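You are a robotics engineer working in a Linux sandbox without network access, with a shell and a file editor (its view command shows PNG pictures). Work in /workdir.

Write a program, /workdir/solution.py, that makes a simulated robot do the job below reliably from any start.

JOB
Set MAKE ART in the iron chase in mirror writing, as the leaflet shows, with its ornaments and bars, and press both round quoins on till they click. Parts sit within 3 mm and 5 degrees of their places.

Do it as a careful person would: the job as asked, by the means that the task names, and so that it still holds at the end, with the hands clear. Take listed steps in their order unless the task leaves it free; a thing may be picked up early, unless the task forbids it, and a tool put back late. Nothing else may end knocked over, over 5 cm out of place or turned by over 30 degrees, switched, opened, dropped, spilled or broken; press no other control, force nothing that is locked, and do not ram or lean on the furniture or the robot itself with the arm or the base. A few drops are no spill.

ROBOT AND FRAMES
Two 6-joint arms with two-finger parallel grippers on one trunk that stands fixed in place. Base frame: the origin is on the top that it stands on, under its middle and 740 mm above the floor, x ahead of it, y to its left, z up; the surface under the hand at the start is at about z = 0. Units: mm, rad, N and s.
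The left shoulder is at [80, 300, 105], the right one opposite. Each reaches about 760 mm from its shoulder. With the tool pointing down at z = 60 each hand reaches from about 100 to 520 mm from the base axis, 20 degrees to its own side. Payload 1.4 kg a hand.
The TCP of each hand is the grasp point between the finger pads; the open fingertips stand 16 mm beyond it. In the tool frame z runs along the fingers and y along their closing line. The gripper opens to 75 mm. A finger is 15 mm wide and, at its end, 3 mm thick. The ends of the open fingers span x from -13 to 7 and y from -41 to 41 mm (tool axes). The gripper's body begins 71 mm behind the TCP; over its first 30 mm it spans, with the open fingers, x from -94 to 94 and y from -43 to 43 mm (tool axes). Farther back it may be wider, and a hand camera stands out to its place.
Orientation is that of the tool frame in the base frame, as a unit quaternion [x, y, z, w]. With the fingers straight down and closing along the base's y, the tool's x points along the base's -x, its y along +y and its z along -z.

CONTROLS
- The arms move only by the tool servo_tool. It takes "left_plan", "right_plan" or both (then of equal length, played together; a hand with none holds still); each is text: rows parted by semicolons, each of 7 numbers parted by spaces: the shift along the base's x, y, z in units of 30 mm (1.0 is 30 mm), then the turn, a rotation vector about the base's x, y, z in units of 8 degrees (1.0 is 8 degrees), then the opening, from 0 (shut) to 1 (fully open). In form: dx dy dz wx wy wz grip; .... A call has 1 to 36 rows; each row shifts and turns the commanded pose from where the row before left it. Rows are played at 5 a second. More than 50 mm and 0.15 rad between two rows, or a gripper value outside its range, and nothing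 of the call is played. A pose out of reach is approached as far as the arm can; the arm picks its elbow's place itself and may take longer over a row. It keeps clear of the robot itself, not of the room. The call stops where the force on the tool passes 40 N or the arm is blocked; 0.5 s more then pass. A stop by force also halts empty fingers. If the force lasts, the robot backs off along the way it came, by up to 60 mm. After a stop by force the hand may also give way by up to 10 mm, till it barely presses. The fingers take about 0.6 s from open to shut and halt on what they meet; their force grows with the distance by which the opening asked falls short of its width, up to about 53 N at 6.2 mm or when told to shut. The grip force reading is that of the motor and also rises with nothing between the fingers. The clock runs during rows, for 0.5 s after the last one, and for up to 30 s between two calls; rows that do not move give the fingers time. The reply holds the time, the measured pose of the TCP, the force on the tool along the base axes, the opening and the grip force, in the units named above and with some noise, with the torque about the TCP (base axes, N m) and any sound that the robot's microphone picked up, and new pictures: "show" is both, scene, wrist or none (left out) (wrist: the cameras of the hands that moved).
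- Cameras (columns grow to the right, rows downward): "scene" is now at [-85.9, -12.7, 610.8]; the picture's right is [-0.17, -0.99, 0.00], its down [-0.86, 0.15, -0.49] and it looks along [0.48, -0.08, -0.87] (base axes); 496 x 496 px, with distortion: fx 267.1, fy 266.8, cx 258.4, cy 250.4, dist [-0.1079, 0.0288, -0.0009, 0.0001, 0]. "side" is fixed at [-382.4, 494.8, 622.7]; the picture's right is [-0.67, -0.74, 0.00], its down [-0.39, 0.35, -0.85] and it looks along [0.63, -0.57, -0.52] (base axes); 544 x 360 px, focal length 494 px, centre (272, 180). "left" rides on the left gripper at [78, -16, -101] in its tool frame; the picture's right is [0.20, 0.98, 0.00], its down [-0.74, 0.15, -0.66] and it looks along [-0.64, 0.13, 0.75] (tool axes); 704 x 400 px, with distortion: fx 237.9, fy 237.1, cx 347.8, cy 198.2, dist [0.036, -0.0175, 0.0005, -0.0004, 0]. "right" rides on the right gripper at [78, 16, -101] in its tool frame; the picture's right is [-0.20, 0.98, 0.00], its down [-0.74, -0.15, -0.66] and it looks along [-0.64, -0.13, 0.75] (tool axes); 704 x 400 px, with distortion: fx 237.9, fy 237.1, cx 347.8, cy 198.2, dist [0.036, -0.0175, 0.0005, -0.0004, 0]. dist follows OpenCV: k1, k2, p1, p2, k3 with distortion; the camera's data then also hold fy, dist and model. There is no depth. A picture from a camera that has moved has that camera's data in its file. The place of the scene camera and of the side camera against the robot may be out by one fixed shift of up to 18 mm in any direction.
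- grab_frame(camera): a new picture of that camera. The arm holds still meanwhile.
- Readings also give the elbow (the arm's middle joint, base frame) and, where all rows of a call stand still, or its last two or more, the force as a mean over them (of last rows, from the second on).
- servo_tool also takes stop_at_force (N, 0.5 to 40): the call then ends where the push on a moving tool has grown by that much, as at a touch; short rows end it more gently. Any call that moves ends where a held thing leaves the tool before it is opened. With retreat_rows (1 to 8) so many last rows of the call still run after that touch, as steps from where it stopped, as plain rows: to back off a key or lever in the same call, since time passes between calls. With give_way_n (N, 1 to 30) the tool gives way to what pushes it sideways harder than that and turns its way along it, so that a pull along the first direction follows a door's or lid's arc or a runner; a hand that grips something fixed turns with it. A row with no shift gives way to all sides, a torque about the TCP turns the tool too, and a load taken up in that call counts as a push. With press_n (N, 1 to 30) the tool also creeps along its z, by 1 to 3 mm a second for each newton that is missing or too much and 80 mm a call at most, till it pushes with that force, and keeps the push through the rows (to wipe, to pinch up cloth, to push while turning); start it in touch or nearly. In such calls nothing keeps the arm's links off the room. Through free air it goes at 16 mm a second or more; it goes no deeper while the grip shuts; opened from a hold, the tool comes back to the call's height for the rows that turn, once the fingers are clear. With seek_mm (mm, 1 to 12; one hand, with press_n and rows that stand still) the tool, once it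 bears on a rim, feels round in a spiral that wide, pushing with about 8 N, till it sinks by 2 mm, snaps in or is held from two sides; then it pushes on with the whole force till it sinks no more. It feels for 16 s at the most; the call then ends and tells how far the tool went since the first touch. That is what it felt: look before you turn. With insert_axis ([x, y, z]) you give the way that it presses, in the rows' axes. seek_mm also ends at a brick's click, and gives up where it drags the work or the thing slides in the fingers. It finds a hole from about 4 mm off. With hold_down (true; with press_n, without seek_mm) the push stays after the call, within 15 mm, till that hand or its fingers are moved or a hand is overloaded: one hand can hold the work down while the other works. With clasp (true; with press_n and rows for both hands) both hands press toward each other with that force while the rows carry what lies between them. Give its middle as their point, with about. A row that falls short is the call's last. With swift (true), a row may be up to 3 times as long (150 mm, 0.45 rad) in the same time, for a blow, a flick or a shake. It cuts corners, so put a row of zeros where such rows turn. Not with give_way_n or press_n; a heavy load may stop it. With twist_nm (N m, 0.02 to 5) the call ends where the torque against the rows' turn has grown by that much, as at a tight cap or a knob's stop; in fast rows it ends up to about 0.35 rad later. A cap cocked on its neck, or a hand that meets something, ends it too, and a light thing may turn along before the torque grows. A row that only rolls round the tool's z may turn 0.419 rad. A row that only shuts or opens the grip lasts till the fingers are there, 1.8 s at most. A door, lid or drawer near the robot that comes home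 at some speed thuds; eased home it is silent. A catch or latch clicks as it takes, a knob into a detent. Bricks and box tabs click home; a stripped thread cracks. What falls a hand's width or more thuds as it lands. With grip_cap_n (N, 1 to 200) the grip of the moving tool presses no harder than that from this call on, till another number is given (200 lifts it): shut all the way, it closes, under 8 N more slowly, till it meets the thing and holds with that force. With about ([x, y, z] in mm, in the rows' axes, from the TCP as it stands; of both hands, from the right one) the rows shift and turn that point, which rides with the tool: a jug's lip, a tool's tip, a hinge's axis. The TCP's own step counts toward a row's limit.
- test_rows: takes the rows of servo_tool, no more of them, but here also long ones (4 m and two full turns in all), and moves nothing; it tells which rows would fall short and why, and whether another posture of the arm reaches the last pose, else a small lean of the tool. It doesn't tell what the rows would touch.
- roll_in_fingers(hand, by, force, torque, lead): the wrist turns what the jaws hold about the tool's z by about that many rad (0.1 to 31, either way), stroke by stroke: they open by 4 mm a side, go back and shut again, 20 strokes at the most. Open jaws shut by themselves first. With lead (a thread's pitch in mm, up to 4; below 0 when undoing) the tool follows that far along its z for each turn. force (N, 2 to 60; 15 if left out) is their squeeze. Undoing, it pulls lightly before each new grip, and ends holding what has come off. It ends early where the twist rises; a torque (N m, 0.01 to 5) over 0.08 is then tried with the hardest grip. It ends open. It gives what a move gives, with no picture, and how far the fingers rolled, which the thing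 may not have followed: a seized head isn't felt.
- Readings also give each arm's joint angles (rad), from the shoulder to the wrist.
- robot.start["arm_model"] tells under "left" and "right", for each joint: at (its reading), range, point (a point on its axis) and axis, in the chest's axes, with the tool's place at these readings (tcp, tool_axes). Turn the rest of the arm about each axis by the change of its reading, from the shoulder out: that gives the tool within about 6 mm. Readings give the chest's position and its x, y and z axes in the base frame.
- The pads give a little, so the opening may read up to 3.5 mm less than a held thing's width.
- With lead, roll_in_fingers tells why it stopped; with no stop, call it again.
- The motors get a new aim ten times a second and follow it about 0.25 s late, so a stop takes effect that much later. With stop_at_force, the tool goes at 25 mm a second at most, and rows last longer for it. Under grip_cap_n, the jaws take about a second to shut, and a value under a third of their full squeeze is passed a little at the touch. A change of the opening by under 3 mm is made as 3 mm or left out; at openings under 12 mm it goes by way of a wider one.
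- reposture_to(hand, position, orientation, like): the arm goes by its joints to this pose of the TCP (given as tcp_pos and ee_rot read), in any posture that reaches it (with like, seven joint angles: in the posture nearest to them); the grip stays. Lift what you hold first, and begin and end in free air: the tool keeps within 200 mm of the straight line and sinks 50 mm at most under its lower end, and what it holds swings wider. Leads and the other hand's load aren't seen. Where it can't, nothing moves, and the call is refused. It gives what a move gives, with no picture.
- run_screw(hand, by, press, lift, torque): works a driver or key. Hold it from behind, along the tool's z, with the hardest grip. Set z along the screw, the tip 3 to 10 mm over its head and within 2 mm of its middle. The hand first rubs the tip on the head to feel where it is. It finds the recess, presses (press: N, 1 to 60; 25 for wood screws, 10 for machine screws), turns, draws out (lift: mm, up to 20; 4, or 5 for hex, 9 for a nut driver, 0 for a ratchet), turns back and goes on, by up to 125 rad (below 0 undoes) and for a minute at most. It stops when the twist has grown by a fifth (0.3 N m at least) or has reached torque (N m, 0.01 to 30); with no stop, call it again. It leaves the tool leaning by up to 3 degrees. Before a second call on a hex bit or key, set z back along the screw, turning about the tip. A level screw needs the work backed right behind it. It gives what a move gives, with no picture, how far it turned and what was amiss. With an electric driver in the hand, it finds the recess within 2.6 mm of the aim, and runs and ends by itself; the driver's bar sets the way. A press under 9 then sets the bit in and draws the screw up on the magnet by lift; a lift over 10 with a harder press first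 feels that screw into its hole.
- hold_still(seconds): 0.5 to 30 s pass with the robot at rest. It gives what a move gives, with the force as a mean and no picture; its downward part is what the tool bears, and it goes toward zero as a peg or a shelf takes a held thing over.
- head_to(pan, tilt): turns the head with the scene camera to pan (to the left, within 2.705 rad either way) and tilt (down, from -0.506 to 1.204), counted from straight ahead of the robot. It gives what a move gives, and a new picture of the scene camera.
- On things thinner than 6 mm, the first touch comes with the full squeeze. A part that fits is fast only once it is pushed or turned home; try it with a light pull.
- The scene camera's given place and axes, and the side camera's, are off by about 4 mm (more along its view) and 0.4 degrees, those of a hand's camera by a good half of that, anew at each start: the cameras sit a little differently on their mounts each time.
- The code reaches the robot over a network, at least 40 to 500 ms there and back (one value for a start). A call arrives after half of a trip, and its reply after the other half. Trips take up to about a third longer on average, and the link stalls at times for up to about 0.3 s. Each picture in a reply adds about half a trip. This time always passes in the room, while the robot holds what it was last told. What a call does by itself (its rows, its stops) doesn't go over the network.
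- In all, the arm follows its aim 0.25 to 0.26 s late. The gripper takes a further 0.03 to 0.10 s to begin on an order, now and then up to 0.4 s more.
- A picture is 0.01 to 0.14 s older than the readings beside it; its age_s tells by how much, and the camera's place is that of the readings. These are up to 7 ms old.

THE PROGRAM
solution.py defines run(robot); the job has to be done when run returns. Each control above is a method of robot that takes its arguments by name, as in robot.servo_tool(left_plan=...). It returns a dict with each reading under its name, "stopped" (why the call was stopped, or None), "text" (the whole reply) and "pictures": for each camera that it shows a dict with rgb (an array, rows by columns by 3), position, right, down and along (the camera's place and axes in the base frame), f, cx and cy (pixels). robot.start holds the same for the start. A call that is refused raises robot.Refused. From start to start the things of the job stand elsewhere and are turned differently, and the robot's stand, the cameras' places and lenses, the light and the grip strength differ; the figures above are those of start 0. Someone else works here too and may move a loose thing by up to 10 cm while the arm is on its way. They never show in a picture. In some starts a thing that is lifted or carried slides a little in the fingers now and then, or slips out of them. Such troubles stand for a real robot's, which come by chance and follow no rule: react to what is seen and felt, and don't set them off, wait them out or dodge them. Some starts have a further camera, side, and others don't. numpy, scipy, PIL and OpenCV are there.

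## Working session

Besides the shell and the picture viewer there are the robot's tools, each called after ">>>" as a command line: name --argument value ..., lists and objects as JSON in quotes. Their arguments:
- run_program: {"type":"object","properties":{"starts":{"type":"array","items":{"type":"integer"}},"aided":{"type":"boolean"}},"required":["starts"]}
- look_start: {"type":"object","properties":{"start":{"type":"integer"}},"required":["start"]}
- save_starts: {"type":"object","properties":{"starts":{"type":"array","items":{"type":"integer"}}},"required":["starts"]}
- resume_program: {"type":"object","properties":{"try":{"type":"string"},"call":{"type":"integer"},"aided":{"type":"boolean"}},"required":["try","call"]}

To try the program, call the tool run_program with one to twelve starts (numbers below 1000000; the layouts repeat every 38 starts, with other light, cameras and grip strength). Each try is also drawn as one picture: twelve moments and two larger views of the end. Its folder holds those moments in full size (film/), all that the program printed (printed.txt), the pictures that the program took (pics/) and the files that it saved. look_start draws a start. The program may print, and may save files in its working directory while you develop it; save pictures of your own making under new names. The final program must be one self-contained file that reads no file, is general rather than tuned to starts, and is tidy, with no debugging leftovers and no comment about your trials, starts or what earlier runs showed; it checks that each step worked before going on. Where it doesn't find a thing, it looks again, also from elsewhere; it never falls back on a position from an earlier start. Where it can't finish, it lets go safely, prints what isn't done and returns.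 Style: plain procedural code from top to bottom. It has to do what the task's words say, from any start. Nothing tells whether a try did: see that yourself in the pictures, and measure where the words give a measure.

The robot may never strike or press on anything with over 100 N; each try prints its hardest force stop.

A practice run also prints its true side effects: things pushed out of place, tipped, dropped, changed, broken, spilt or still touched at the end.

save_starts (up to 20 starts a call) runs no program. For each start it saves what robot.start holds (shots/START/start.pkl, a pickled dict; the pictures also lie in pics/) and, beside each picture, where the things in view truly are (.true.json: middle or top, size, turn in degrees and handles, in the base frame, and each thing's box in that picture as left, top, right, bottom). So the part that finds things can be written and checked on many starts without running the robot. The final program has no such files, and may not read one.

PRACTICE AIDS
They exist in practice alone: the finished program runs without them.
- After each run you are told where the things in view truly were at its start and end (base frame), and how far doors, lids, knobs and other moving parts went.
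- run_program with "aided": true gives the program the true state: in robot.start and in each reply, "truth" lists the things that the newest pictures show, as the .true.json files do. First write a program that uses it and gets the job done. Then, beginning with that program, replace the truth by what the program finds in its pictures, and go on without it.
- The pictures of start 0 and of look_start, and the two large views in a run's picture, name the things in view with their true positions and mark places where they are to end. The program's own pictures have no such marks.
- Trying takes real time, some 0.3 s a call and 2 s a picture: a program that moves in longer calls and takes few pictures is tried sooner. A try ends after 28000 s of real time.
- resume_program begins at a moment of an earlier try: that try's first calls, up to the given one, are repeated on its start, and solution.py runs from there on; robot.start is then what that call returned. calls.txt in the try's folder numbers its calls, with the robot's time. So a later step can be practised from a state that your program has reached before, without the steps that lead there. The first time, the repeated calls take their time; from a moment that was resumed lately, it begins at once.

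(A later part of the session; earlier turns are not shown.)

View /workdir/v/s1.png

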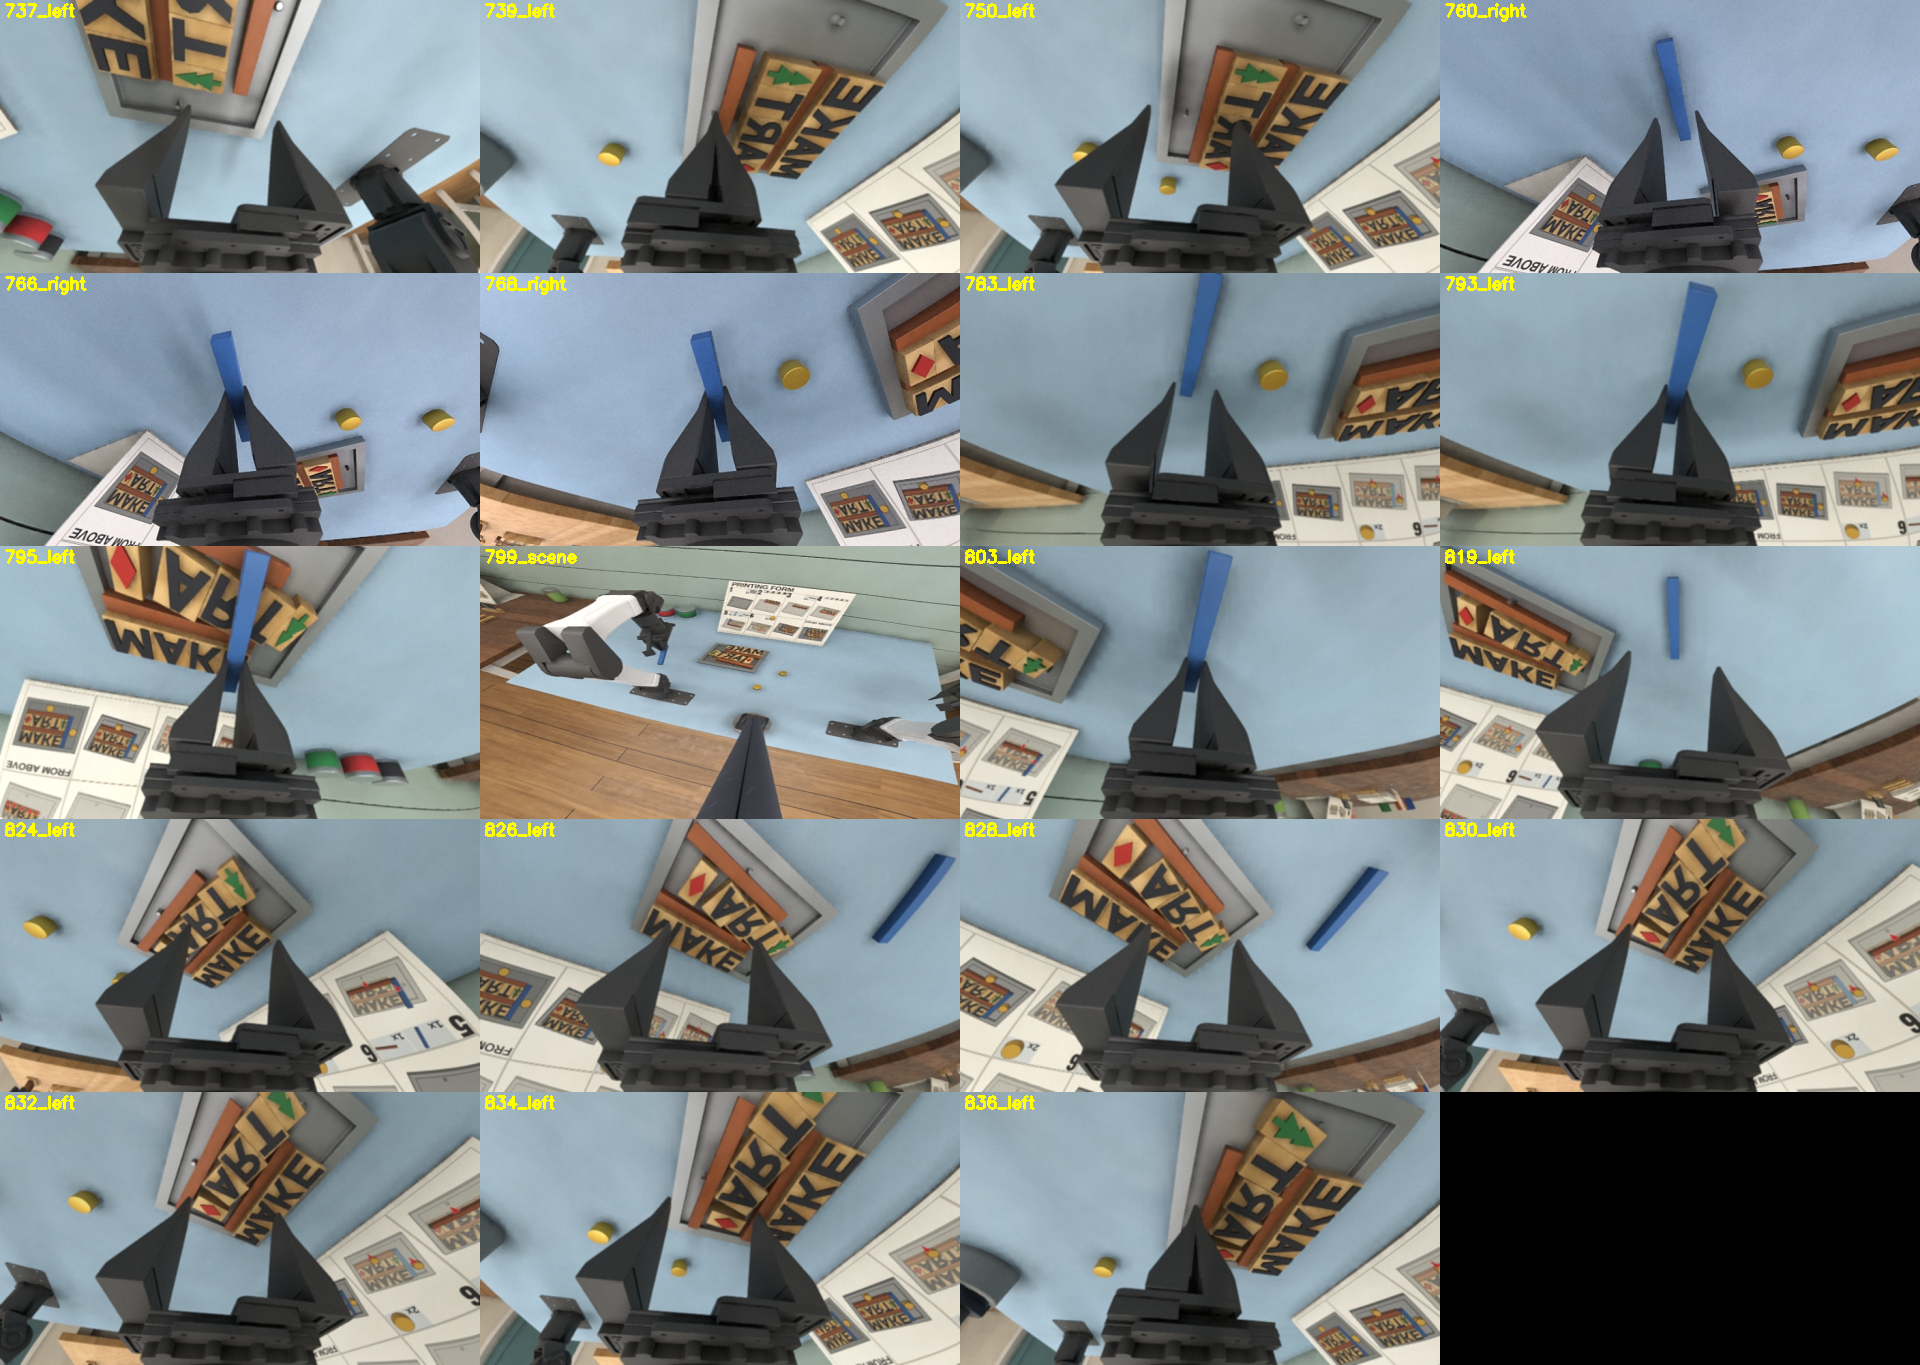

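View /workdir/v/s2.png

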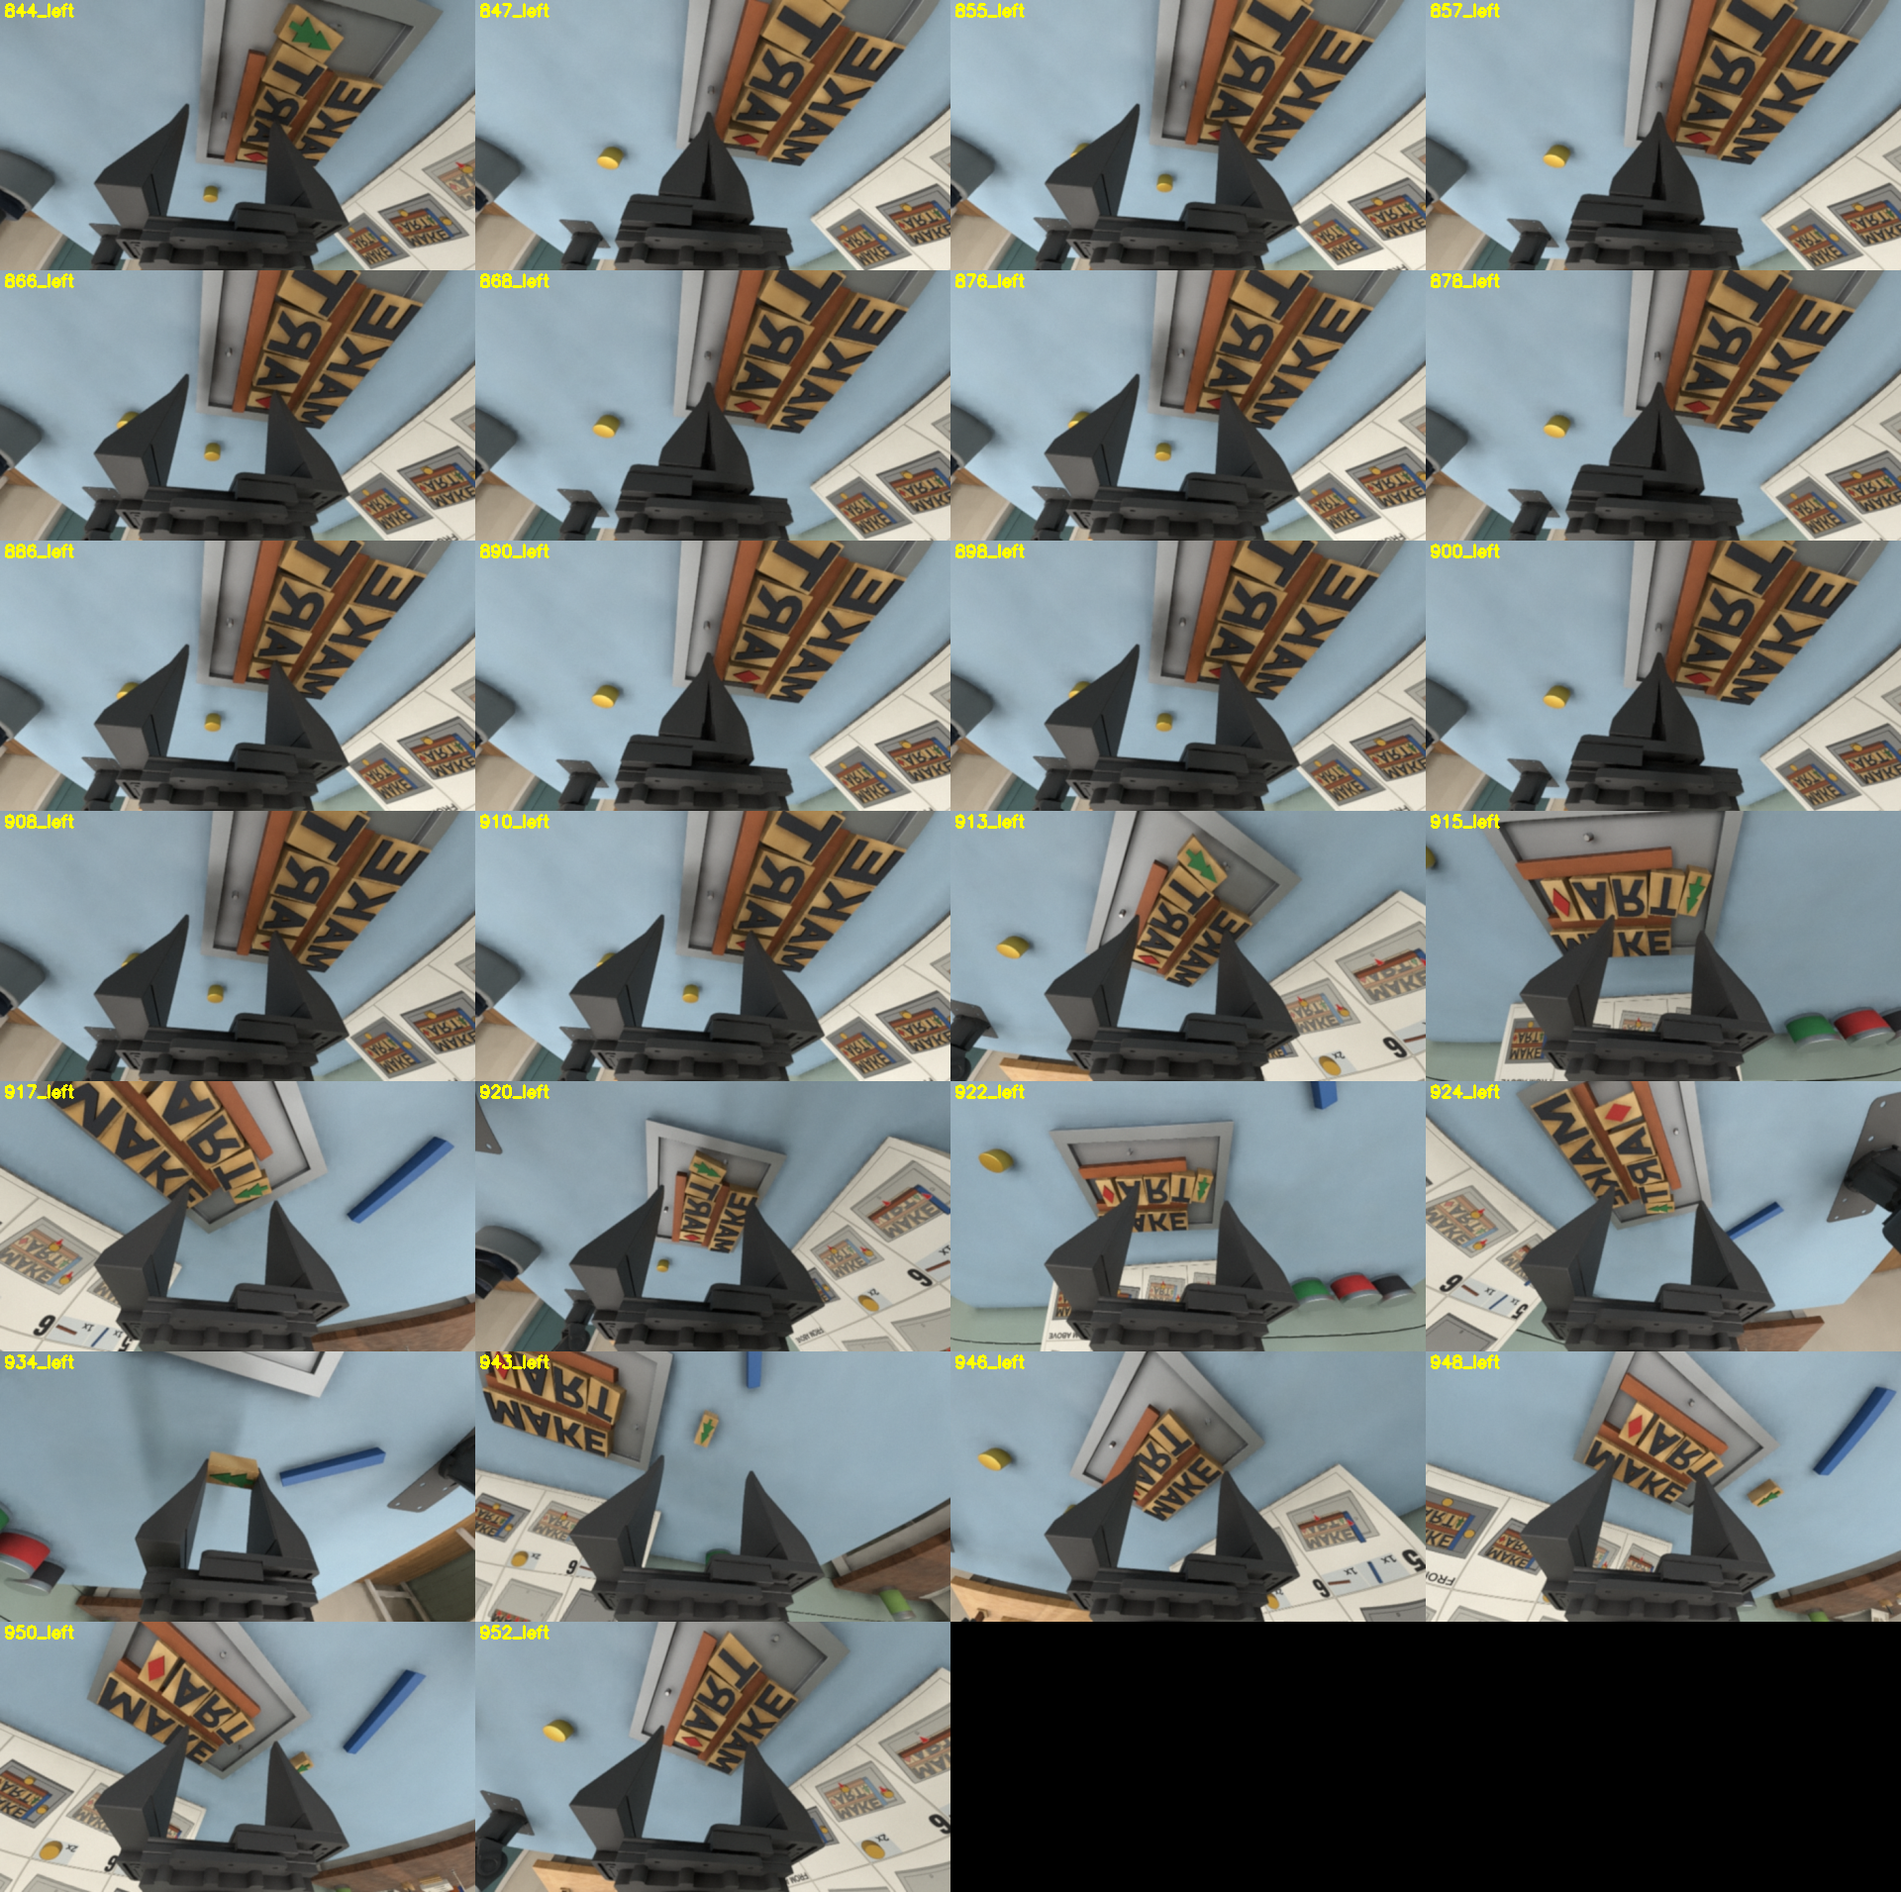

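```bash
cd /workdir; cat src/50_move.py; sed -n 735,760p runs/058_start2048/calls.txt; cat runs/058_start2048/pics/793_left.json | head -c 1500
```

```text
# ---------------------------------------------------------------- moving an arm

def read_joints(hand, reply):
    return ik(hand, frame(Rotation.from_quat(reply[hand + '_ee_rot']).as_matrix(), reply[hand + '_tcp_pos']))


def new_arm(hand, reply):
    """q is the joints' reading, aim their command, and play what the links lag behind the reading. troubles are
    postures in which a step went wrong, and levels are points of the table as this arm has measured them."""
    q, first = read_joints(hand, reply), 6 * HANDS.index(hand)
    return Record(hand=hand, slots=slice(first, first + 6), q=q, aim=q.copy(), play=np.zeros(6),
                  mount=frame(rot(MOUNT[hand][0]), MOUNT[hand][1]), opening=reply[hand + '_opening'],
                  asked=75., load=None, troubles=[], levels=[], parked=False, rest=.6 * np.sign(BASE[hand][1]))


def true_joints(job, arm):
    return arm.q + job.belief[arm.slots] + arm.play


def tool_pose(job, arm):
    return fk(arm.hand, true_joints(job, arm))


def lose(job, part, pose, why='lost sight of the %s'):
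    """Forgets a part that may not be where it was thought to be, and notes where to look for it."""
    job.parts = [other for other in job.parts if other is not part]
    job.lost_at = pose[:3, 3] * (1, 1, 0)
    job.lost_kinds.add(part.kind)
    for arm in job.arms.values():
        if arm.load is part:
            arm.load = None
    raise Setback(why % part.kind)


def rows_for(hand, a, b):
    step = twist_between(fk(hand, a), fk(hand, b))
    return int(max(np.linalg.norm(step[:3]) / 38, np.linalg.norm(step[3:]) / .125)) + 1


def rows_through(arm, commands):
    """The plan that takes the arm's command through these joint angles, one row for each."""
    poses = [fk(arm.hand, q) for q in [arm.aim, *commands]]
    rows = [np.r_[(b[:3, 3] - a[:3, 3]) / 30, np.degrees(turn_of(b[:3, :3] @ a[:3, :3].T)) / 8, arm.asked / 75]
            for a, b in zip(poses, poses[1:])]
    return {arm.hand + '_plan': '; '.join(' '.join('%.5f' % value for value in row) for row in rows)}


def playable(job, arm, commands):
    """How many of these joint commands the robot would play before the arm came too near to its own body."""
    places = np.array([fk(arm.hand, q)[:3, 3] for q in commands])
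    if np.abs(np.subtract(commands, arm.aim)).max() == 0 or distances(places, robot_boxes()).min() > 170:
        return len(commands)
    short = re.search(r'fall short: row (\d+)', job.robot.test_rows(**rows_through(arm, commands))['text'])
    return int(short[1]) - 1 if short else len(commands)


def send(job, arm, commands, still=2, **options):
    """Plays one row for each of the joint commands, then rows that stand still, and takes the readings."""
    stops = [arm.aim] + [np.clip(q, JOINT_LOW, JOINT_HIGH) for q in commands]
    commands = [q for a, b in zip(stops, stops[1:]) for q in np.linspace(a, b, rows_for(arm.hand, a, b) + 1)[1:]]
    commands += [stops[-1]] * still
    while commands:
        batch, commands = commands[:36], commands[36:]
        count = playable(job, arm, batch)
        barred, batch = count < len(batch), batch[:count] or [arm.aim]
        reply = job.robot.servo_tool(**rows_through(arm, batch), **options)
        q = read_joints(arm.hand, reply)
        arm.play = np.clip(arm.play - q + arm.q, -BACKLASH, BACKLASH)
        arm.q, arm.opening, arm.parked = q, reply[arm.hand + '_opening'], False
        arm.aim = q if reply['stopped'] else batch[-1]
        trace('send', job, arm, reply)  #D
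        if barred: trace('say', job, 'BARRED', count)  #D
        job.clicked |= re.search('heard:.*(snap|click)', reply['text']) is not None
        reply['stopped'] = reply['stopped'] or barred or 'out of reach' in reply['text']
        if reply['stopped']:
            break
    if arm.load is not None and arm.asked == 0:
        if reply['stopped'] and still > 1:
            send(job, arm, [], still=1)
        if arm.opening < arm.load.width - 7:
            job.fallen = arm.load.kind
            lose(job, arm.load, tool_pose(job, arm), 'the %s slipped out of the fingers')
    return reply


def friction(arm, q):
    return FRICTION + PER_REACH * np.linalg.norm(fk(arm.hand, q)[:2, 3] - BASE[arm.hand][:2])


def follow(job, arm, path, ease_off=True):
    """Takes the arm through true joint angles, with commands that make up for friction and backlash.
    ease_off first takes back what the command lies beyond something that the hand has met."""
    here, play, lead, commands = true_joints(job, arm), arm.play, arm.aim - arm.q, []
    if ease_off:
        lead = np.clip(lead, *1.5 * friction(arm, here))
    for q in path:
        step, (back, forth) = q - here, friction(arm, q)
        moving = np.abs(step) > (.0008, .001, .0015, .0015, .002, .003)
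        needed = np.where(step > 0, np.maximum(forth, lead - step / 2), np.minimum(back, lead - step / 2))
        lead, play = np.where(moving, needed, lead), np.where(moving, -np.sign(step) * BACKLASH, play)
        if not commands:
            commands.append(here - job.belief[arm.slots] - play + lead)
        here = np.where(moving, q, here)
        commands.append(here - job.belief[arm.slots] - play + lead)
    return send(job, arm, commands)


def runs_free(arm):
    """Notes that the hand touches nothing, so that the command can't lie much beyond the friction."""
    lead, band = arm.aim - arm.q, friction(arm, arm.q)
    arm.aim = arm.q + np.clip(.8 * lead + .2 * np.clip(lead, *band), *2.5 * band)


def slacken(job, arm):
    """Puts the command of each joint in the middle of its friction, where the joint holds best."""
    send(job, arm, [arm.q + friction(arm, arm.q).mean(0)])


def straight(hand, start, goal, step):
    """Joint angles along the straight line between two poses of the tool, so many mm apart."""
    way, turn = goal[:3, 3] - start[:3, 3], turn_of(goal[:3, :3] @ start[:3, :3].T)
    count = int(max(np.linalg.norm(way) / step, np.linalg.norm(turn) / .06)) + 1
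    return list(ik(hand, np.array([frame(rot(turn * share) @ start[:3, :3], start[:3, 3] + way * share)
                                   for share in np.linspace(0, 1, count + 1)[1:]])))


def glide(job, arm, goal, step=8., ease_off=True):
    return follow(job, arm, straight(arm.hand, tool_pose(job, arm), goal, step), ease_off)


def fine_joints(hand, q, goal, slack=0.):
    """Joint angles that give the fingertips their place and turn in goal while base and elbow stay as in q, and
    the shoulder too if that leaves the height within slack. The hand tilts a little, but as friction holds those
    joints fast, the move ends more exactly than one of all joints."""
    for which in (WRIST, WRIST + SHOULDER):
        found = q.copy()
        for _ in range(4):
            pose, origins, axes = chain(hand, found)
            tip = apply(pose, TIP)
            off = np.r_[turn_of(goal[:3, :3] @ pose[:3, :3].T)[2], apply(goal, TIP) - tip]
            slopes = np.c_[axes[:, 2], np.cross(axes, tip - origins)][which, :len(which)]
            found[which] += np.clip(np.linalg.solve(slopes.T, off[:len(which)]), -.2, .2)
        if abs(off[3]) < slack:
            break
    return found


def above(arm, goal, up):
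    """The pose so far over the goal from which a fine move gets there without a tilt."""
    return fk(arm.hand, fine_joints(arm.hand, ik(arm.hand, goal), raised(goal, up)))


def creep(job, arm, goal, which=SHOULDER + WRIST, slack=0., ease_off=True):
    """Makes a fine move, or only the share that some joints have in it."""
    here = true_joints(job, arm)
    there = np.where(np.isin(range(6), which), fine_joints(arm.hand, here, goal, slack), here)
    rows = int(np.linalg.norm((fk(arm.hand, there) - fk(arm.hand, here))[:3, 3]) / 4) + 1
    return follow(job, arm, np.linspace(here, there, rows + 1)[1:], ease_off)


def miss(job, arm, goal):
    """How far the fingertips are from a pose, sideways and upward. A turn counts as it shows 50 mm away."""
    pose = tool_pose(job, arm)
    off, turn = apply(pose, TIP) - apply(goal, TIP), turn_of(pose[:3, :3] @ goal[:3, :3].T)
    return max(np.linalg.norm(off[:2]), 50 * abs(turn[2])), off[2]


def settle(job, arm, goal, within, slack=2.5):
    """Moves the tool to a pose and corrects it by the readings. Tells whether it got there or met something."""
    for attempt in range(6):
        aside, over = miss(job, arm, goal)
        fine = fine_joints(arm.hand, true_joints(job, arm), goal, slack)
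        near = np.linalg.norm(twist_between(goal, fk(arm.hand, fine))[3:]) < .03 + .008 * attempt
        trace('settle', job, arm, attempt, aside, over, near)  #D
        if near and aside < within + .3 * attempt and abs(over) < slack + .2 * attempt:
            return True
        if attempt == 5 or attempt > 0 and over > slack + (6.5 if attempt == 1 else 2.5):
            trace('say', job, 'BLOCKED' if attempt < 5 else 'UNSETTLED', aside, over)  #D
            return aside < within + 3 and abs(over) < slack + 2.5
        if near:
            reply = creep(job, arm, goal, slack=slack, ease_off=attempt == 0)
        else:
            reply = glide(job, arm, goal, ease_off=attempt == 0)
        if reply['stopped']:
            return False


def lead_for(hand, q, point, force):
    """How far the commands must lie beyond the joints for a point of the tool to push with a force."""
    pose, origins, axes = chain(hand, q)
    return np.cross(axes, apply(pose, point) - origins) @ force / STIFFNESS


def bear(job, arm, point, force):
    """Pushes with a point of the tool with a force, given along the base's axes, and eases off again."""
    lead = lead_for(arm.hand, true_joints(job, arm), point, force)
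    ramp = list(np.linspace(0, 1, int(np.linalg.norm(force) / 3) + 4)[1:])
    rest = arm.q + np.clip(arm.aim - arm.q, *friction(arm, arm.q))
    if send(job, arm, [rest + share * lead for share in ramp + [1] * 4 + ramp[::-2]] + [arm.q])['stopped']:
        send(job, arm, np.linspace(arm.aim, arm.q, 5)[1:])


def set_opening(job, arm, opening):
    arm.asked = float(np.clip(opening, 0, 75))
    return send(job, arm, [], still=4)


def balls_of(arm):
    balls = hand_balls(arm.hand, max(arm.opening, arm.asked))
    return balls if arm.load is None else np.vstack([balls, part_balls(arm.load.kind, arm.load.in_hand)])


def swing(hand, start, goal, balls):
    """Poses from start to goal, even in the joints and in the height of the hand's lowest point."""
    q0, q1 = ik(hand, start), ik(hand, goal)
    coarse = [fk(hand, q) for q in np.linspace(q0, q1, 7)]
    need = max(max(np.linalg.norm(d[:3]) / 30, np.linalg.norm(d[3:]) / .115)
               for d in map(twist_between, coarse, coarse[1:]))
    count = int(6 * need) + 1
    heights = np.linspace(lowest(start, balls), lowest(goal, balls), count + 1)
    poses = [fk(hand, q) for q in np.linspace(q0, q1, count + 1)]
    return [raised(T, height - lowest(T, balls)) for T, height in zip(poses, heights)][1:]


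def drawn_in(hand, pose, balls, radius, height):
    """The pose pulled toward the arm's foot, with the hand's lowest point at a height."""
    wrist = apply(pose, WRIST_AT) - BASE[hand]
    inward = wrist[:2] * min(0, radius / np.linalg.norm(wrist[:2]) - 1)
    return shift(*inward, height - lowest(pose, balls)) @ pose


def folded(arm, yaw, height=35., lean=.2):
    return tool(BASE[arm.hand] + rot([0, 0, yaw]) @ (185, 0, height), yaw, lean)


def find_route(job, arm, goal, beyond=()):
    """Joint angles that take the hand over the things on the table and round the tall ones, or None.
    The robot must allow them, and the joint angles beyond as well."""
    start, balls = tool_pose(job, arm), balls_of(arm)
    berths = [(boxes, min(wanted, clearance([start, goal], balls, boxes) - 1))
              for boxes, wanted in [(obstacles(job, arm), 8), (job.tins, 8)] + [([b], 28) for b in job.furniture]]
    wrist_berth = min(22, wrist_room(job, arm.hand, [start, goal]).min() - 1)
    routes = [[]] + [[drawn_in(arm.hand, T, balls, radius, height) for T in ends]
                     for height in (45, 80, 130) for radius in (600, 380, 320, 260, 200)
                     for ends in ([start], [goal], [start, goal])]
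    routes += [[folded(arm, ik(arm.hand, T)[0], *high) for T in (start, goal)] for high in ((120, .5), (260, 1.1))]
    best, found = -.7, None
    for route in routes:
        stops = [start] + route + [goal]
        poses = [T for a, b in zip(stops, stops[1:]) for T in swing(arm.hand, a, b, balls)]
        if not reachable(job, arm, poses, .01).all():
            continue
        spare = min((clearance(poses, balls, boxes) - berth) / max(berth, 8) for boxes, berth in berths)
        spare = min(spare, (wrist_room(job, arm.hand, poses).min() - wrist_berth) / 22)
        if spare > best:
            joints = list(ik(arm.hand, np.array(poses)))
            some = joints[::-1 - len(joints) // 28][::-1]
            count = playable(job, arm, np.array(some + list(beyond)) - job.belief[arm.slots])
            if count == len(some) + len(beyond):
                best, found = spare, joints
            if best >= 0 or len(some) - 1 <= count < len(some) + len(beyond):
                break
    trace('travel', job, arm, best, [round(berth) for _, berth in berths], route)  #D
    return found


def travel(job, arm, goal):
    """Takes the hand to a pose by a clear route. Tells whether it got there."""
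    joints = find_route(job, arm, goal)
    if joints is None:
        return False
    joints = [true_joints(job, arm)] + joints
    eased = [np.mean(joints[:2], 0)] + joints[1:-1] + [np.mean(joints[-2:], 0), joints[-1]]
    arrived = not follow(job, arm, eased)['stopped'] and np.abs(miss(job, arm, goal)).max() < 15
    if arrived:
        runs_free(arm)
    return arrived


def rise(job, arm, height=40.):
    """Lifts the hand straight up till its lowest point is at that height, at first by a fine move."""
    for short in (2, 6):
        here, pose = true_joints(job, arm), tool_pose(job, arm)
        lift = height - lowest(pose, balls_of(arm))
        if lift > short:
            far = lift > 18 and reachable(job, arm, [raised(pose, lift)], .01)[0]
            first = fine_joints(arm.hand, here, raised(pose, 15 if far else lift))
            rest = straight(arm.hand, fk(arm.hand, first), raised(pose, lift), 10) if far else []
            if follow(job, arm, list(np.linspace(here, first, 4)[1:]) + rest)['stopped']:
                outward = rot([0, 0, here[0]]) @ (4 * short, 0, 0)
                glide(job, arm, shift(*outward) @ raised(pose, lift))


def park(job, arm):
    """Folds an arm away to its own side."""
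    if arm.parked:
        return
    rise(job, arm)
    side, balls = np.sign(BASE[arm.hand][1]), balls_of(arm)
    for need in (45, 20):
        for yaw in side * np.array([.6, .9, .3, 1.2, 1.5, 0]):
            goal = folded(arm, yaw)
            if clearance([goal], balls, obstacles(job)) > need and travel(job, arm, goal):
                arm.parked, arm.rest = True, yaw
                return
    raise GiveUp('the %s arm finds no way to its resting place' % arm.hand)


def other_hand(hand):
    return HANDS[1 - HANDS.index(hand)]


def use(job, hand):
    """The arm to work with, once the other one is out of the way."""
    park(job, job.arms[other_hand(hand)])
    job.hand = hand
    return job.arms[hand]


735 1322.9 s servo_tool
736 1327.3 s servo_tool
737 1328.1 s servo_tool
738 1328.4 s test_rows
739 1328.5 s test_rows
740 1331.9 s servo_tool
741 1333.3 s head_to
742 1334.2 s test_rows
743 1334.3 s test_rows
744 1336.5 s servo_tool
745 1337.4 s servo_tool
746 1337.8 s test_rows
747 1339.3 s servo_tool
748 1339.5 s test_rows
749 1341.5 s servo_tool
750 1341.6 s test_rows
751 1342.8 s servo_tool
752 1344.4 s servo_tool
753 1344.5 s test_rows
754 1346.7 s servo_tool
755 1346.8 s test_rows
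756 1348.6 s servo_tool
757 1350.4 s servo_tool
758 1350.6 s test_rows
759 1350.7 s test_rows
760 1352.9 s servo_tool
{"position": [175.6, -58.7, 150.3], "right": [0.2985, 0.9513, -0.0778], "down": [0.6483, -0.1423, 0.748], "along": [0.7005, -0.2737, -0.6591], "f": 237.9, "cx": 347.8, "cy": 198.2, "fy": 237.1, "dist": [0.036, -0.0175, 0.0005, -0.0004, 0], "model": "radial", "age_s": 0.111}
```

```bash
cd /workdir; cat src/40_room.py src/20_geom.py; cat dev/lib.py
```

```text
# ---------------------------------------------------------------- room for the hand

def finger_points(opening):
    """Points all over both fingers, in the tool's frame."""
    points = []
    for height in (0, 2, 4, 7, 10, 13, 16, 19, 23, 28, 36, 46, 52, 59, 70):
        thick = np.interp(height, (0, 28.5, 62, 70), (3, 7.5, 21.4, 26))
        back = np.interp(height, (0, 8, 36, 46, 59, 70), (-2, -11, -37, -52, -80, -92))
        for x in np.linspace(back, 6.5, int(min((6.5 - back) / 4, 6)) + 2):
            points += [(x, side * (opening / 2 + depth), 16 - height) for side in (-1, 1) for depth in (0, thick)]
    return np.array(points)


def hand_balls(hand, opening):
    """The hand and wrist as rows of centre and radius, in the tool's frame."""
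    fingers = finger_points(opening)
    body = [(x, y, -87, 20) for x in (-74, -52, -30, -8) for y in (-44, -22, 0, 22, 44)]
    body += [(-44, 0, z, 42) for z in (-130, -165, -200, -240)]
    body += [(*MOUNT[hand][1], 18), (50, MOUNT[hand][1][1], -110, 14), (20, MOUNT[hand][1][1], -115, 14)]
    return np.vstack([np.c_[fingers, np.zeros(len(fingers))], body])


def part_balls(kind, pose):
    """Points on a part's lower and upper rim, as balls without radius."""
    x, y, z = np.array(SIZE[kind]) * (.5, .5, 1)
    rims = [circle(0, 0, h, x, 16) if kind == 'quoin' else outline(corners(x, y, h), 4) for h in (0, z)]
    points = np.vstack([rim[:, :3] for rim in rims] + ([] if kind == 'quoin' else [corners(x, y, 0)]))
    return np.c_[apply(pose, points), np.zeros(len(points))]


def middle_of(kind, pose):
    return apply(pose, (0, 0, SIZE[kind][2] / 2))


def toppled(part):
    return part.pose[2, 2] < .7


def grounded(kind, R, point=(0, 0, 0)):
    """The pose of a part that is turned by R and touches the level of a point, with its middle over that point."""
    rims = part_balls(kind, np.eye(4))[:, :3] * (1, 1, GLYPH_TOP / BLOCK_TOP if kind in GLYPHS else 1)
    return frame(R, point - middle_of(kind, frame(R)) * (1, 1, 0) - (0, 0, (rims @ R[2]).min()))


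def at_rest(kind, pose, level=0.):
    """The pose in which a part comes to lie on a level, on the side that is lowest now."""
    if pose[2, 2] > .7:
        return levelled(pose, level)
    up = pose[2, :3]
    side = up * (1, 1, 0) if kind == 'quoin' and abs(up[2]) < .7 else up * (np.abs(up) == np.abs(up).max())
    R = pose[:3, :3] @ rot(np.cross(side / np.linalg.norm(side), up))
    return grounded(kind, R, np.r_[middle_of(kind, pose)[:2], level])


def lie_of(part):
    """The pose of a part as it lies, without its place and its turn about the upright."""
    R = at_rest(part.kind, part.pose)[:3, :3]
    x, y, _ = R[:, 2 if abs(R[2, 2]) < .7 else 0]
    return grounded(part.kind, rot([0, 0, -np.arctan2(y, x)]) @ R)


def distances(points, boxes):
    """How far each point is from the nearest box; inside one it is below zero."""
    least = np.full(points.shape[:-1], np.inf)
    for into, low, high in boxes:
        local = apply(into, points)
        beyond = np.maximum(low - local, local - high)
        least = np.minimum(least, np.linalg.norm(np.maximum(beyond, 0), axis=-1) + np.minimum(beyond.max(-1), 0))
    return least


def clearance(poses, balls, boxes):
    """The least distance between the boxes and the balls, carried to each of the poses."""
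    return (distances(np.array([apply(T, balls[:, :3]) for T in poses]), boxes) - balls[:, 3]).min()


def lowest(pose, balls):
    return (apply(pose, balls[:, :3])[:, 2] - balls[:, 3]).min()


def robot_boxes():
    """The mast of the head and the feet of the arms."""
    boxes = [box(flat(0, 0, yaw), (-52, -52, -50), (52, 22, 60)) for yaw in np.arange(8) * np.pi / 4]
    boxes.append(box(frame(rot([0, -.28, 0]), (0, 0, 40)), (-32, -32, 0), (32, 32, 600)))
    for hand in HANDS:
        foot = shift(*BASE[hand][:2], 0)
        boxes += [box(foot, (-52, -52, -50), (52, 52, 150)), box(foot, (-42, -105, -50), (42, 105, 22))]
    return boxes


def drawn_back(boxes, part):
    """The boxes, each made so much narrower that it is clear of a part which seems to reach into it."""
    rim = part_balls(part.kind, part.pose)[:, :3] * (1, 1, 0)
    backs = [max(0., 5 - distances(rim, [one]).min()) * np.array([1, 1, 0]) for one in boxes]
    return [(into, low + back, high - back) for (into, low, high), back in zip(boxes, backs)]


def pose_of(job, part):
    return part.pose if part.seat is None else job.chase @ part.seat


def obstacles(job, arm=None, near=None, without=None):
    """Boxes for all that the arm's hand must not meet; with near, parts far from that point are left out."""
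    boxes = drawn_back(robot_boxes(), without) if without is not None and without.seat is None else robot_boxes()
    boxes += job.furniture + chase_boxes(job.chase)[:4]
    boxes += [box(flat(*BASE[other.hand][:2], other.rest), (-170, -65, 125), (265, 65, 480))
              for other in job.arms.values() if arm is not None and other is not arm]
    boxes += [box(job.chase, (x - 3, y - 3, 0), (x + 3, y + 3, PIN_TOP)) for x, y in PINS]
    for part in job.parts:
        if part is without or part.held:
            continue
        pose = pose_of(job, part)
        if near is None or np.linalg.norm(pose[:2, 3] - near[:2]) < 220:
            into, low, high = part_box(part.kind, pose)
            boxes.append((into, low, high + (0, 0, 1.5 if part.kind in GLYPHS else 0)))
    return boxes


def foot_room(hand, poses):
    """About how much nearer to the foot of an arm the robot would let this hand come, at each of the poses."""
    balls = np.array([(-20, 22, -54, 108), (-20, -22, -54, 108), (*MOUNT[hand][1], 76), (-2, 0, 6, 75)])
    points = np.einsum('pij,nj->pni', poses[:, :3, :3], balls[:, :3]) + poses[:, None, :3, 3]
    points -= np.where(points[..., 1:2] > 0, BASE['left'], BASE['right'])
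    points[..., 2] = np.maximum(points[..., 2] - 19, 0)
    return (np.linalg.norm(points, axis=2) - balls[:, 3]).min(1)


def wrist_room(job, hand, poses):
    """How far the housing that stands out ahead of the wrist is from the leaflet and the wall, at each pose."""
    poses = np.array(poses)
    joints = ik(hand, poses)
    yaw, pitch = joints[:, 0], joints[:, 1:4].sum(1)
    ahead = np.c_[np.cos(yaw) * np.cos(pitch), np.sin(yaw) * np.cos(pitch), -np.sin(pitch)]
    return distances(poses[:, :3, :3] @ WRIST_AT + poses[:, :3, 3] + 50 * ahead, job.furniture) - 55


def reachable(job, arm, poses, margin=.04):
    poses = np.array(poses)
    return (joint_room(ik(arm.hand, poses) - job.belief[arm.slots]) > margin) & (foot_room(arm.hand, poses) > -20)


def raised(pose, by):
    return shift(0, 0, by) @ pose


# ---------------------------------------------------------------- geometry

def rot(vector):
    return cv2.Rodrigues(np.asarray(vector, float))[0]


def turn_of(R):
    return Rotation.from_matrix(R).as_rotvec()


def frame(R=np.eye(3), p=(0, 0, 0)):
    T = np.eye(4)
    T[:3, :3], T[:3, 3] = R, p
    return T


def shift(x, y, z):
    return frame(p=(x, y, z))


def flat(x, y, yaw, z=0.):
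    return frame(rot([0, 0, yaw]), (x, y, z))


def inv(T):
    return frame(T[:3, :3].T, -T[:3, :3].T @ T[:3, 3])


def apply(T, points):
    return np.asarray(points, float) @ T[:3, :3].T + T[:3, 3]


def nudged(T, twist):
    return T @ frame(rot(twist[3:]), twist[:3])


def twist_between(A, B):
    D = inv(A) @ B
    return np.r_[D[:3, 3], turn_of(D[:3, :3])]


def yaw_of(T):
    return np.arctan2(T[1, 0] - T[0, 1], T[0, 0] + T[1, 1])


def levelled(T, z=0.):
    return flat(T[0, 3], T[1, 3], yaw_of(T), z)


def wrap(angle, period=2 * np.pi):
    return (angle + period / 2) % period - period / 2


def tool(p, yaw, lean=0., side=0.):
    """A tool pose with the fingers down; lean swings them away from the camera, side along their closing line."""
    return frame(rot([0, 0, yaw]) @ rot([0, -lean, 0]) @ rot([side, 0, 0]) @ DOWN, p)


def chain(hand, q):
    """The tool pose at joint angles q, with a point on each joint's axis and that axis."""
    G, points, axes = frame(p=BASE[hand]), [], []
    for at, axis, angle in zip(JOINT_AT, JOINT_AXIS, q):
        points.append(apply(G, at))
        axes.append(G[:3, :3] @ axis)
        R = rot(axis * angle)
        G = G @ frame(R, at - R @ at)
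    return G @ frame(DOWN, (221, 0, 83.7)), np.array(points), np.array(axes)


def fk(hand, q):
    return chain(hand, q)[0]


def ik(hand, T):
    """Joint angles for one tool pose or a stack of them."""
    wrist = T[..., :3, :3] @ WRIST_AT + T[..., :3, 3] - BASE[hand]
    yaw = np.arctan2(wrist[..., 1], wrist[..., 0])
    R, c, s = T[..., :3, :3] @ DOWN, np.cos(yaw)[..., None], np.sin(yaw)[..., None]
    ahead, across = c * R[..., 0, :] + s * R[..., 1, :], c * R[..., 1, :] - s * R[..., 0, :]
    side = -np.arcsin(np.clip(across[..., 2], -1, 1))
    pitch = np.arctan2(ahead[..., 2], R[..., 2, 2])
    roll = np.arctan2(across[..., 0], across[..., 1])
    r = np.hypot(wrist[..., 0], wrist[..., 1]) - 20 + 74 * np.sin(pitch)
    z = wrist[..., 2] + 74 * np.cos(pitch)
    upper, fore = 264., np.hypot(245, 60)
    bend = np.arccos(np.clip((r * r + z * z - upper ** 2 - fore ** 2) / (2 * upper * fore), -1, 1))
    shoulder = np.arctan2(r, z) - np.arctan2(fore * np.sin(bend), upper + fore * np.cos(bend))
    elbow = bend - np.arctan2(245, 60)
    return np.stack([yaw, shoulder, elbow, pitch - shoulder - elbow, side, roll], -1)


def joint_room(q):
    return np.minimum(q - JOINT_LOW, JOINT_HIGH - q).min(-1)


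def box(pose, low, high):
    return inv(pose), np.array(low, float), np.array(high, float)


def part_box(kind, pose):
    x, y, z = SIZE[kind]
    return box(pose, (-x / 2, -y / 2, 0), (x / 2, y / 2, z))


def chase_boxes(pose):
    (ox, oy), (ix, iy) = OUTER, INNER
    return [box(pose, (-ox, iy, 0), (ox, oy, WALL_TOP)), box(pose, (-ox, -oy, 0), (ox, -iy, WALL_TOP)),
            box(pose, (ix, -oy, 0), (ox, oy, WALL_TOP)), box(pose, (-ox, -oy, 0), (-ix, oy, WALL_TOP)),
            box(pose, (-ox, -oy, 0), (ox, oy, FLOOR))]


def hidden(eye, points, boxes):
    """Which points have one of the boxes between them and the eye."""
    out = np.zeros(len(points), bool)
    for into, low, high in boxes:
        start = apply(into, eye)
        way = apply(into, points) - start
        way[np.abs(way) < 1e-9] = 1e-9
        a, b = (low + .15 - start) / way, (high - .15 - start) / way
        enter, leave = np.minimum(a, b).max(1), np.maximum(a, b).min(1)
        out |= (enter < leave) & (enter < .999) & (leave > 0)
    return out


import pickle,time,glob,sys,json,os
exec(''.join(open(f).read() for f in sorted(glob.glob('/workdir/src/*.py'))))
np.set_printoptions(suppress=True,linewidth=220,precision=2)
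def trace(*a): pass
def pic(run,k): return sorted([f for f in glob.glob(f'/workdir/runs/{run}/pics/*.png') if not os.path.basename(f).startswith('000_')],key=lambda f:int(os.path.basename(f).split('_')[0]))[k-1-int(open(f'/workdir/runs/{run}/npics.txt').read())]
def load_view(run,rec):
    f=pic(run,rec['call'])
    rgb=cv2.imread(f)[:,:,::-1].astype(np.float32)
    return Record(pose=rec['cam'],K=rec['K'],dist=rec['dist'],rgb=rgb,free=np.ones(rgb.shape[:2],np.uint8))
def draw(view,items,s=2):
    im=cv2.resize(view.rgb[:,:,::-1].astype(np.uint8),None,fx=s,fy=s,interpolation=cv2.INTER_CUBIC)
    for kind,pose in items:
        T=inv(view.pose)@pose;E=edges_of(kind,inv(T)[:3,3])
        for p in pixels(view,apply(T,E[:,:3])): cv2.circle(im,tuple(np.rint((p+.5)*s-.5).astype(int).tolist()),1,(0,255,0),-1)
    return im
def show(run,calls,s=2,out='/workdir/v/a.png',cols=1,crop=None):
    V=pickle.load(open(f'/workdir/runs/{run}/views.pkl','rb'));ims=[]
    for c in calls:
        R=[r for r in V if r['call']==c]
        if R: im=draw(load_view(run,R[-1]),[(r['kind'],r['pose']) for r in R],s)
        else: im=cv2.resize(cv2.imread(pic(run,c)),None,fx=s,fy=s,interpolation=cv2.INTER_CUBIC)
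        if crop: im=im[int(crop[1]*s):int(crop[3]*s),int(crop[0]*s):int(crop[2]*s)]
        ims.append(cv2.putText(np.ascontiguousarray(im),str(c),(5,22),0,.7,(0,0,255),2))
    H=max(i.shape[0] for i in ims);W=max(i.shape[1] for i in ims)
    ims=[cv2.copyMakeBorder(i,0,H-i.shape[0],0,W-i.shape[1],0) for i in ims]
    while len(ims)%cols: ims.append(ims[0]*0)
    cv2.imwrite(out,np.vstack([np.hstack(ims[i:i+cols]) for i in range(0,len(ims),cols)]))
```

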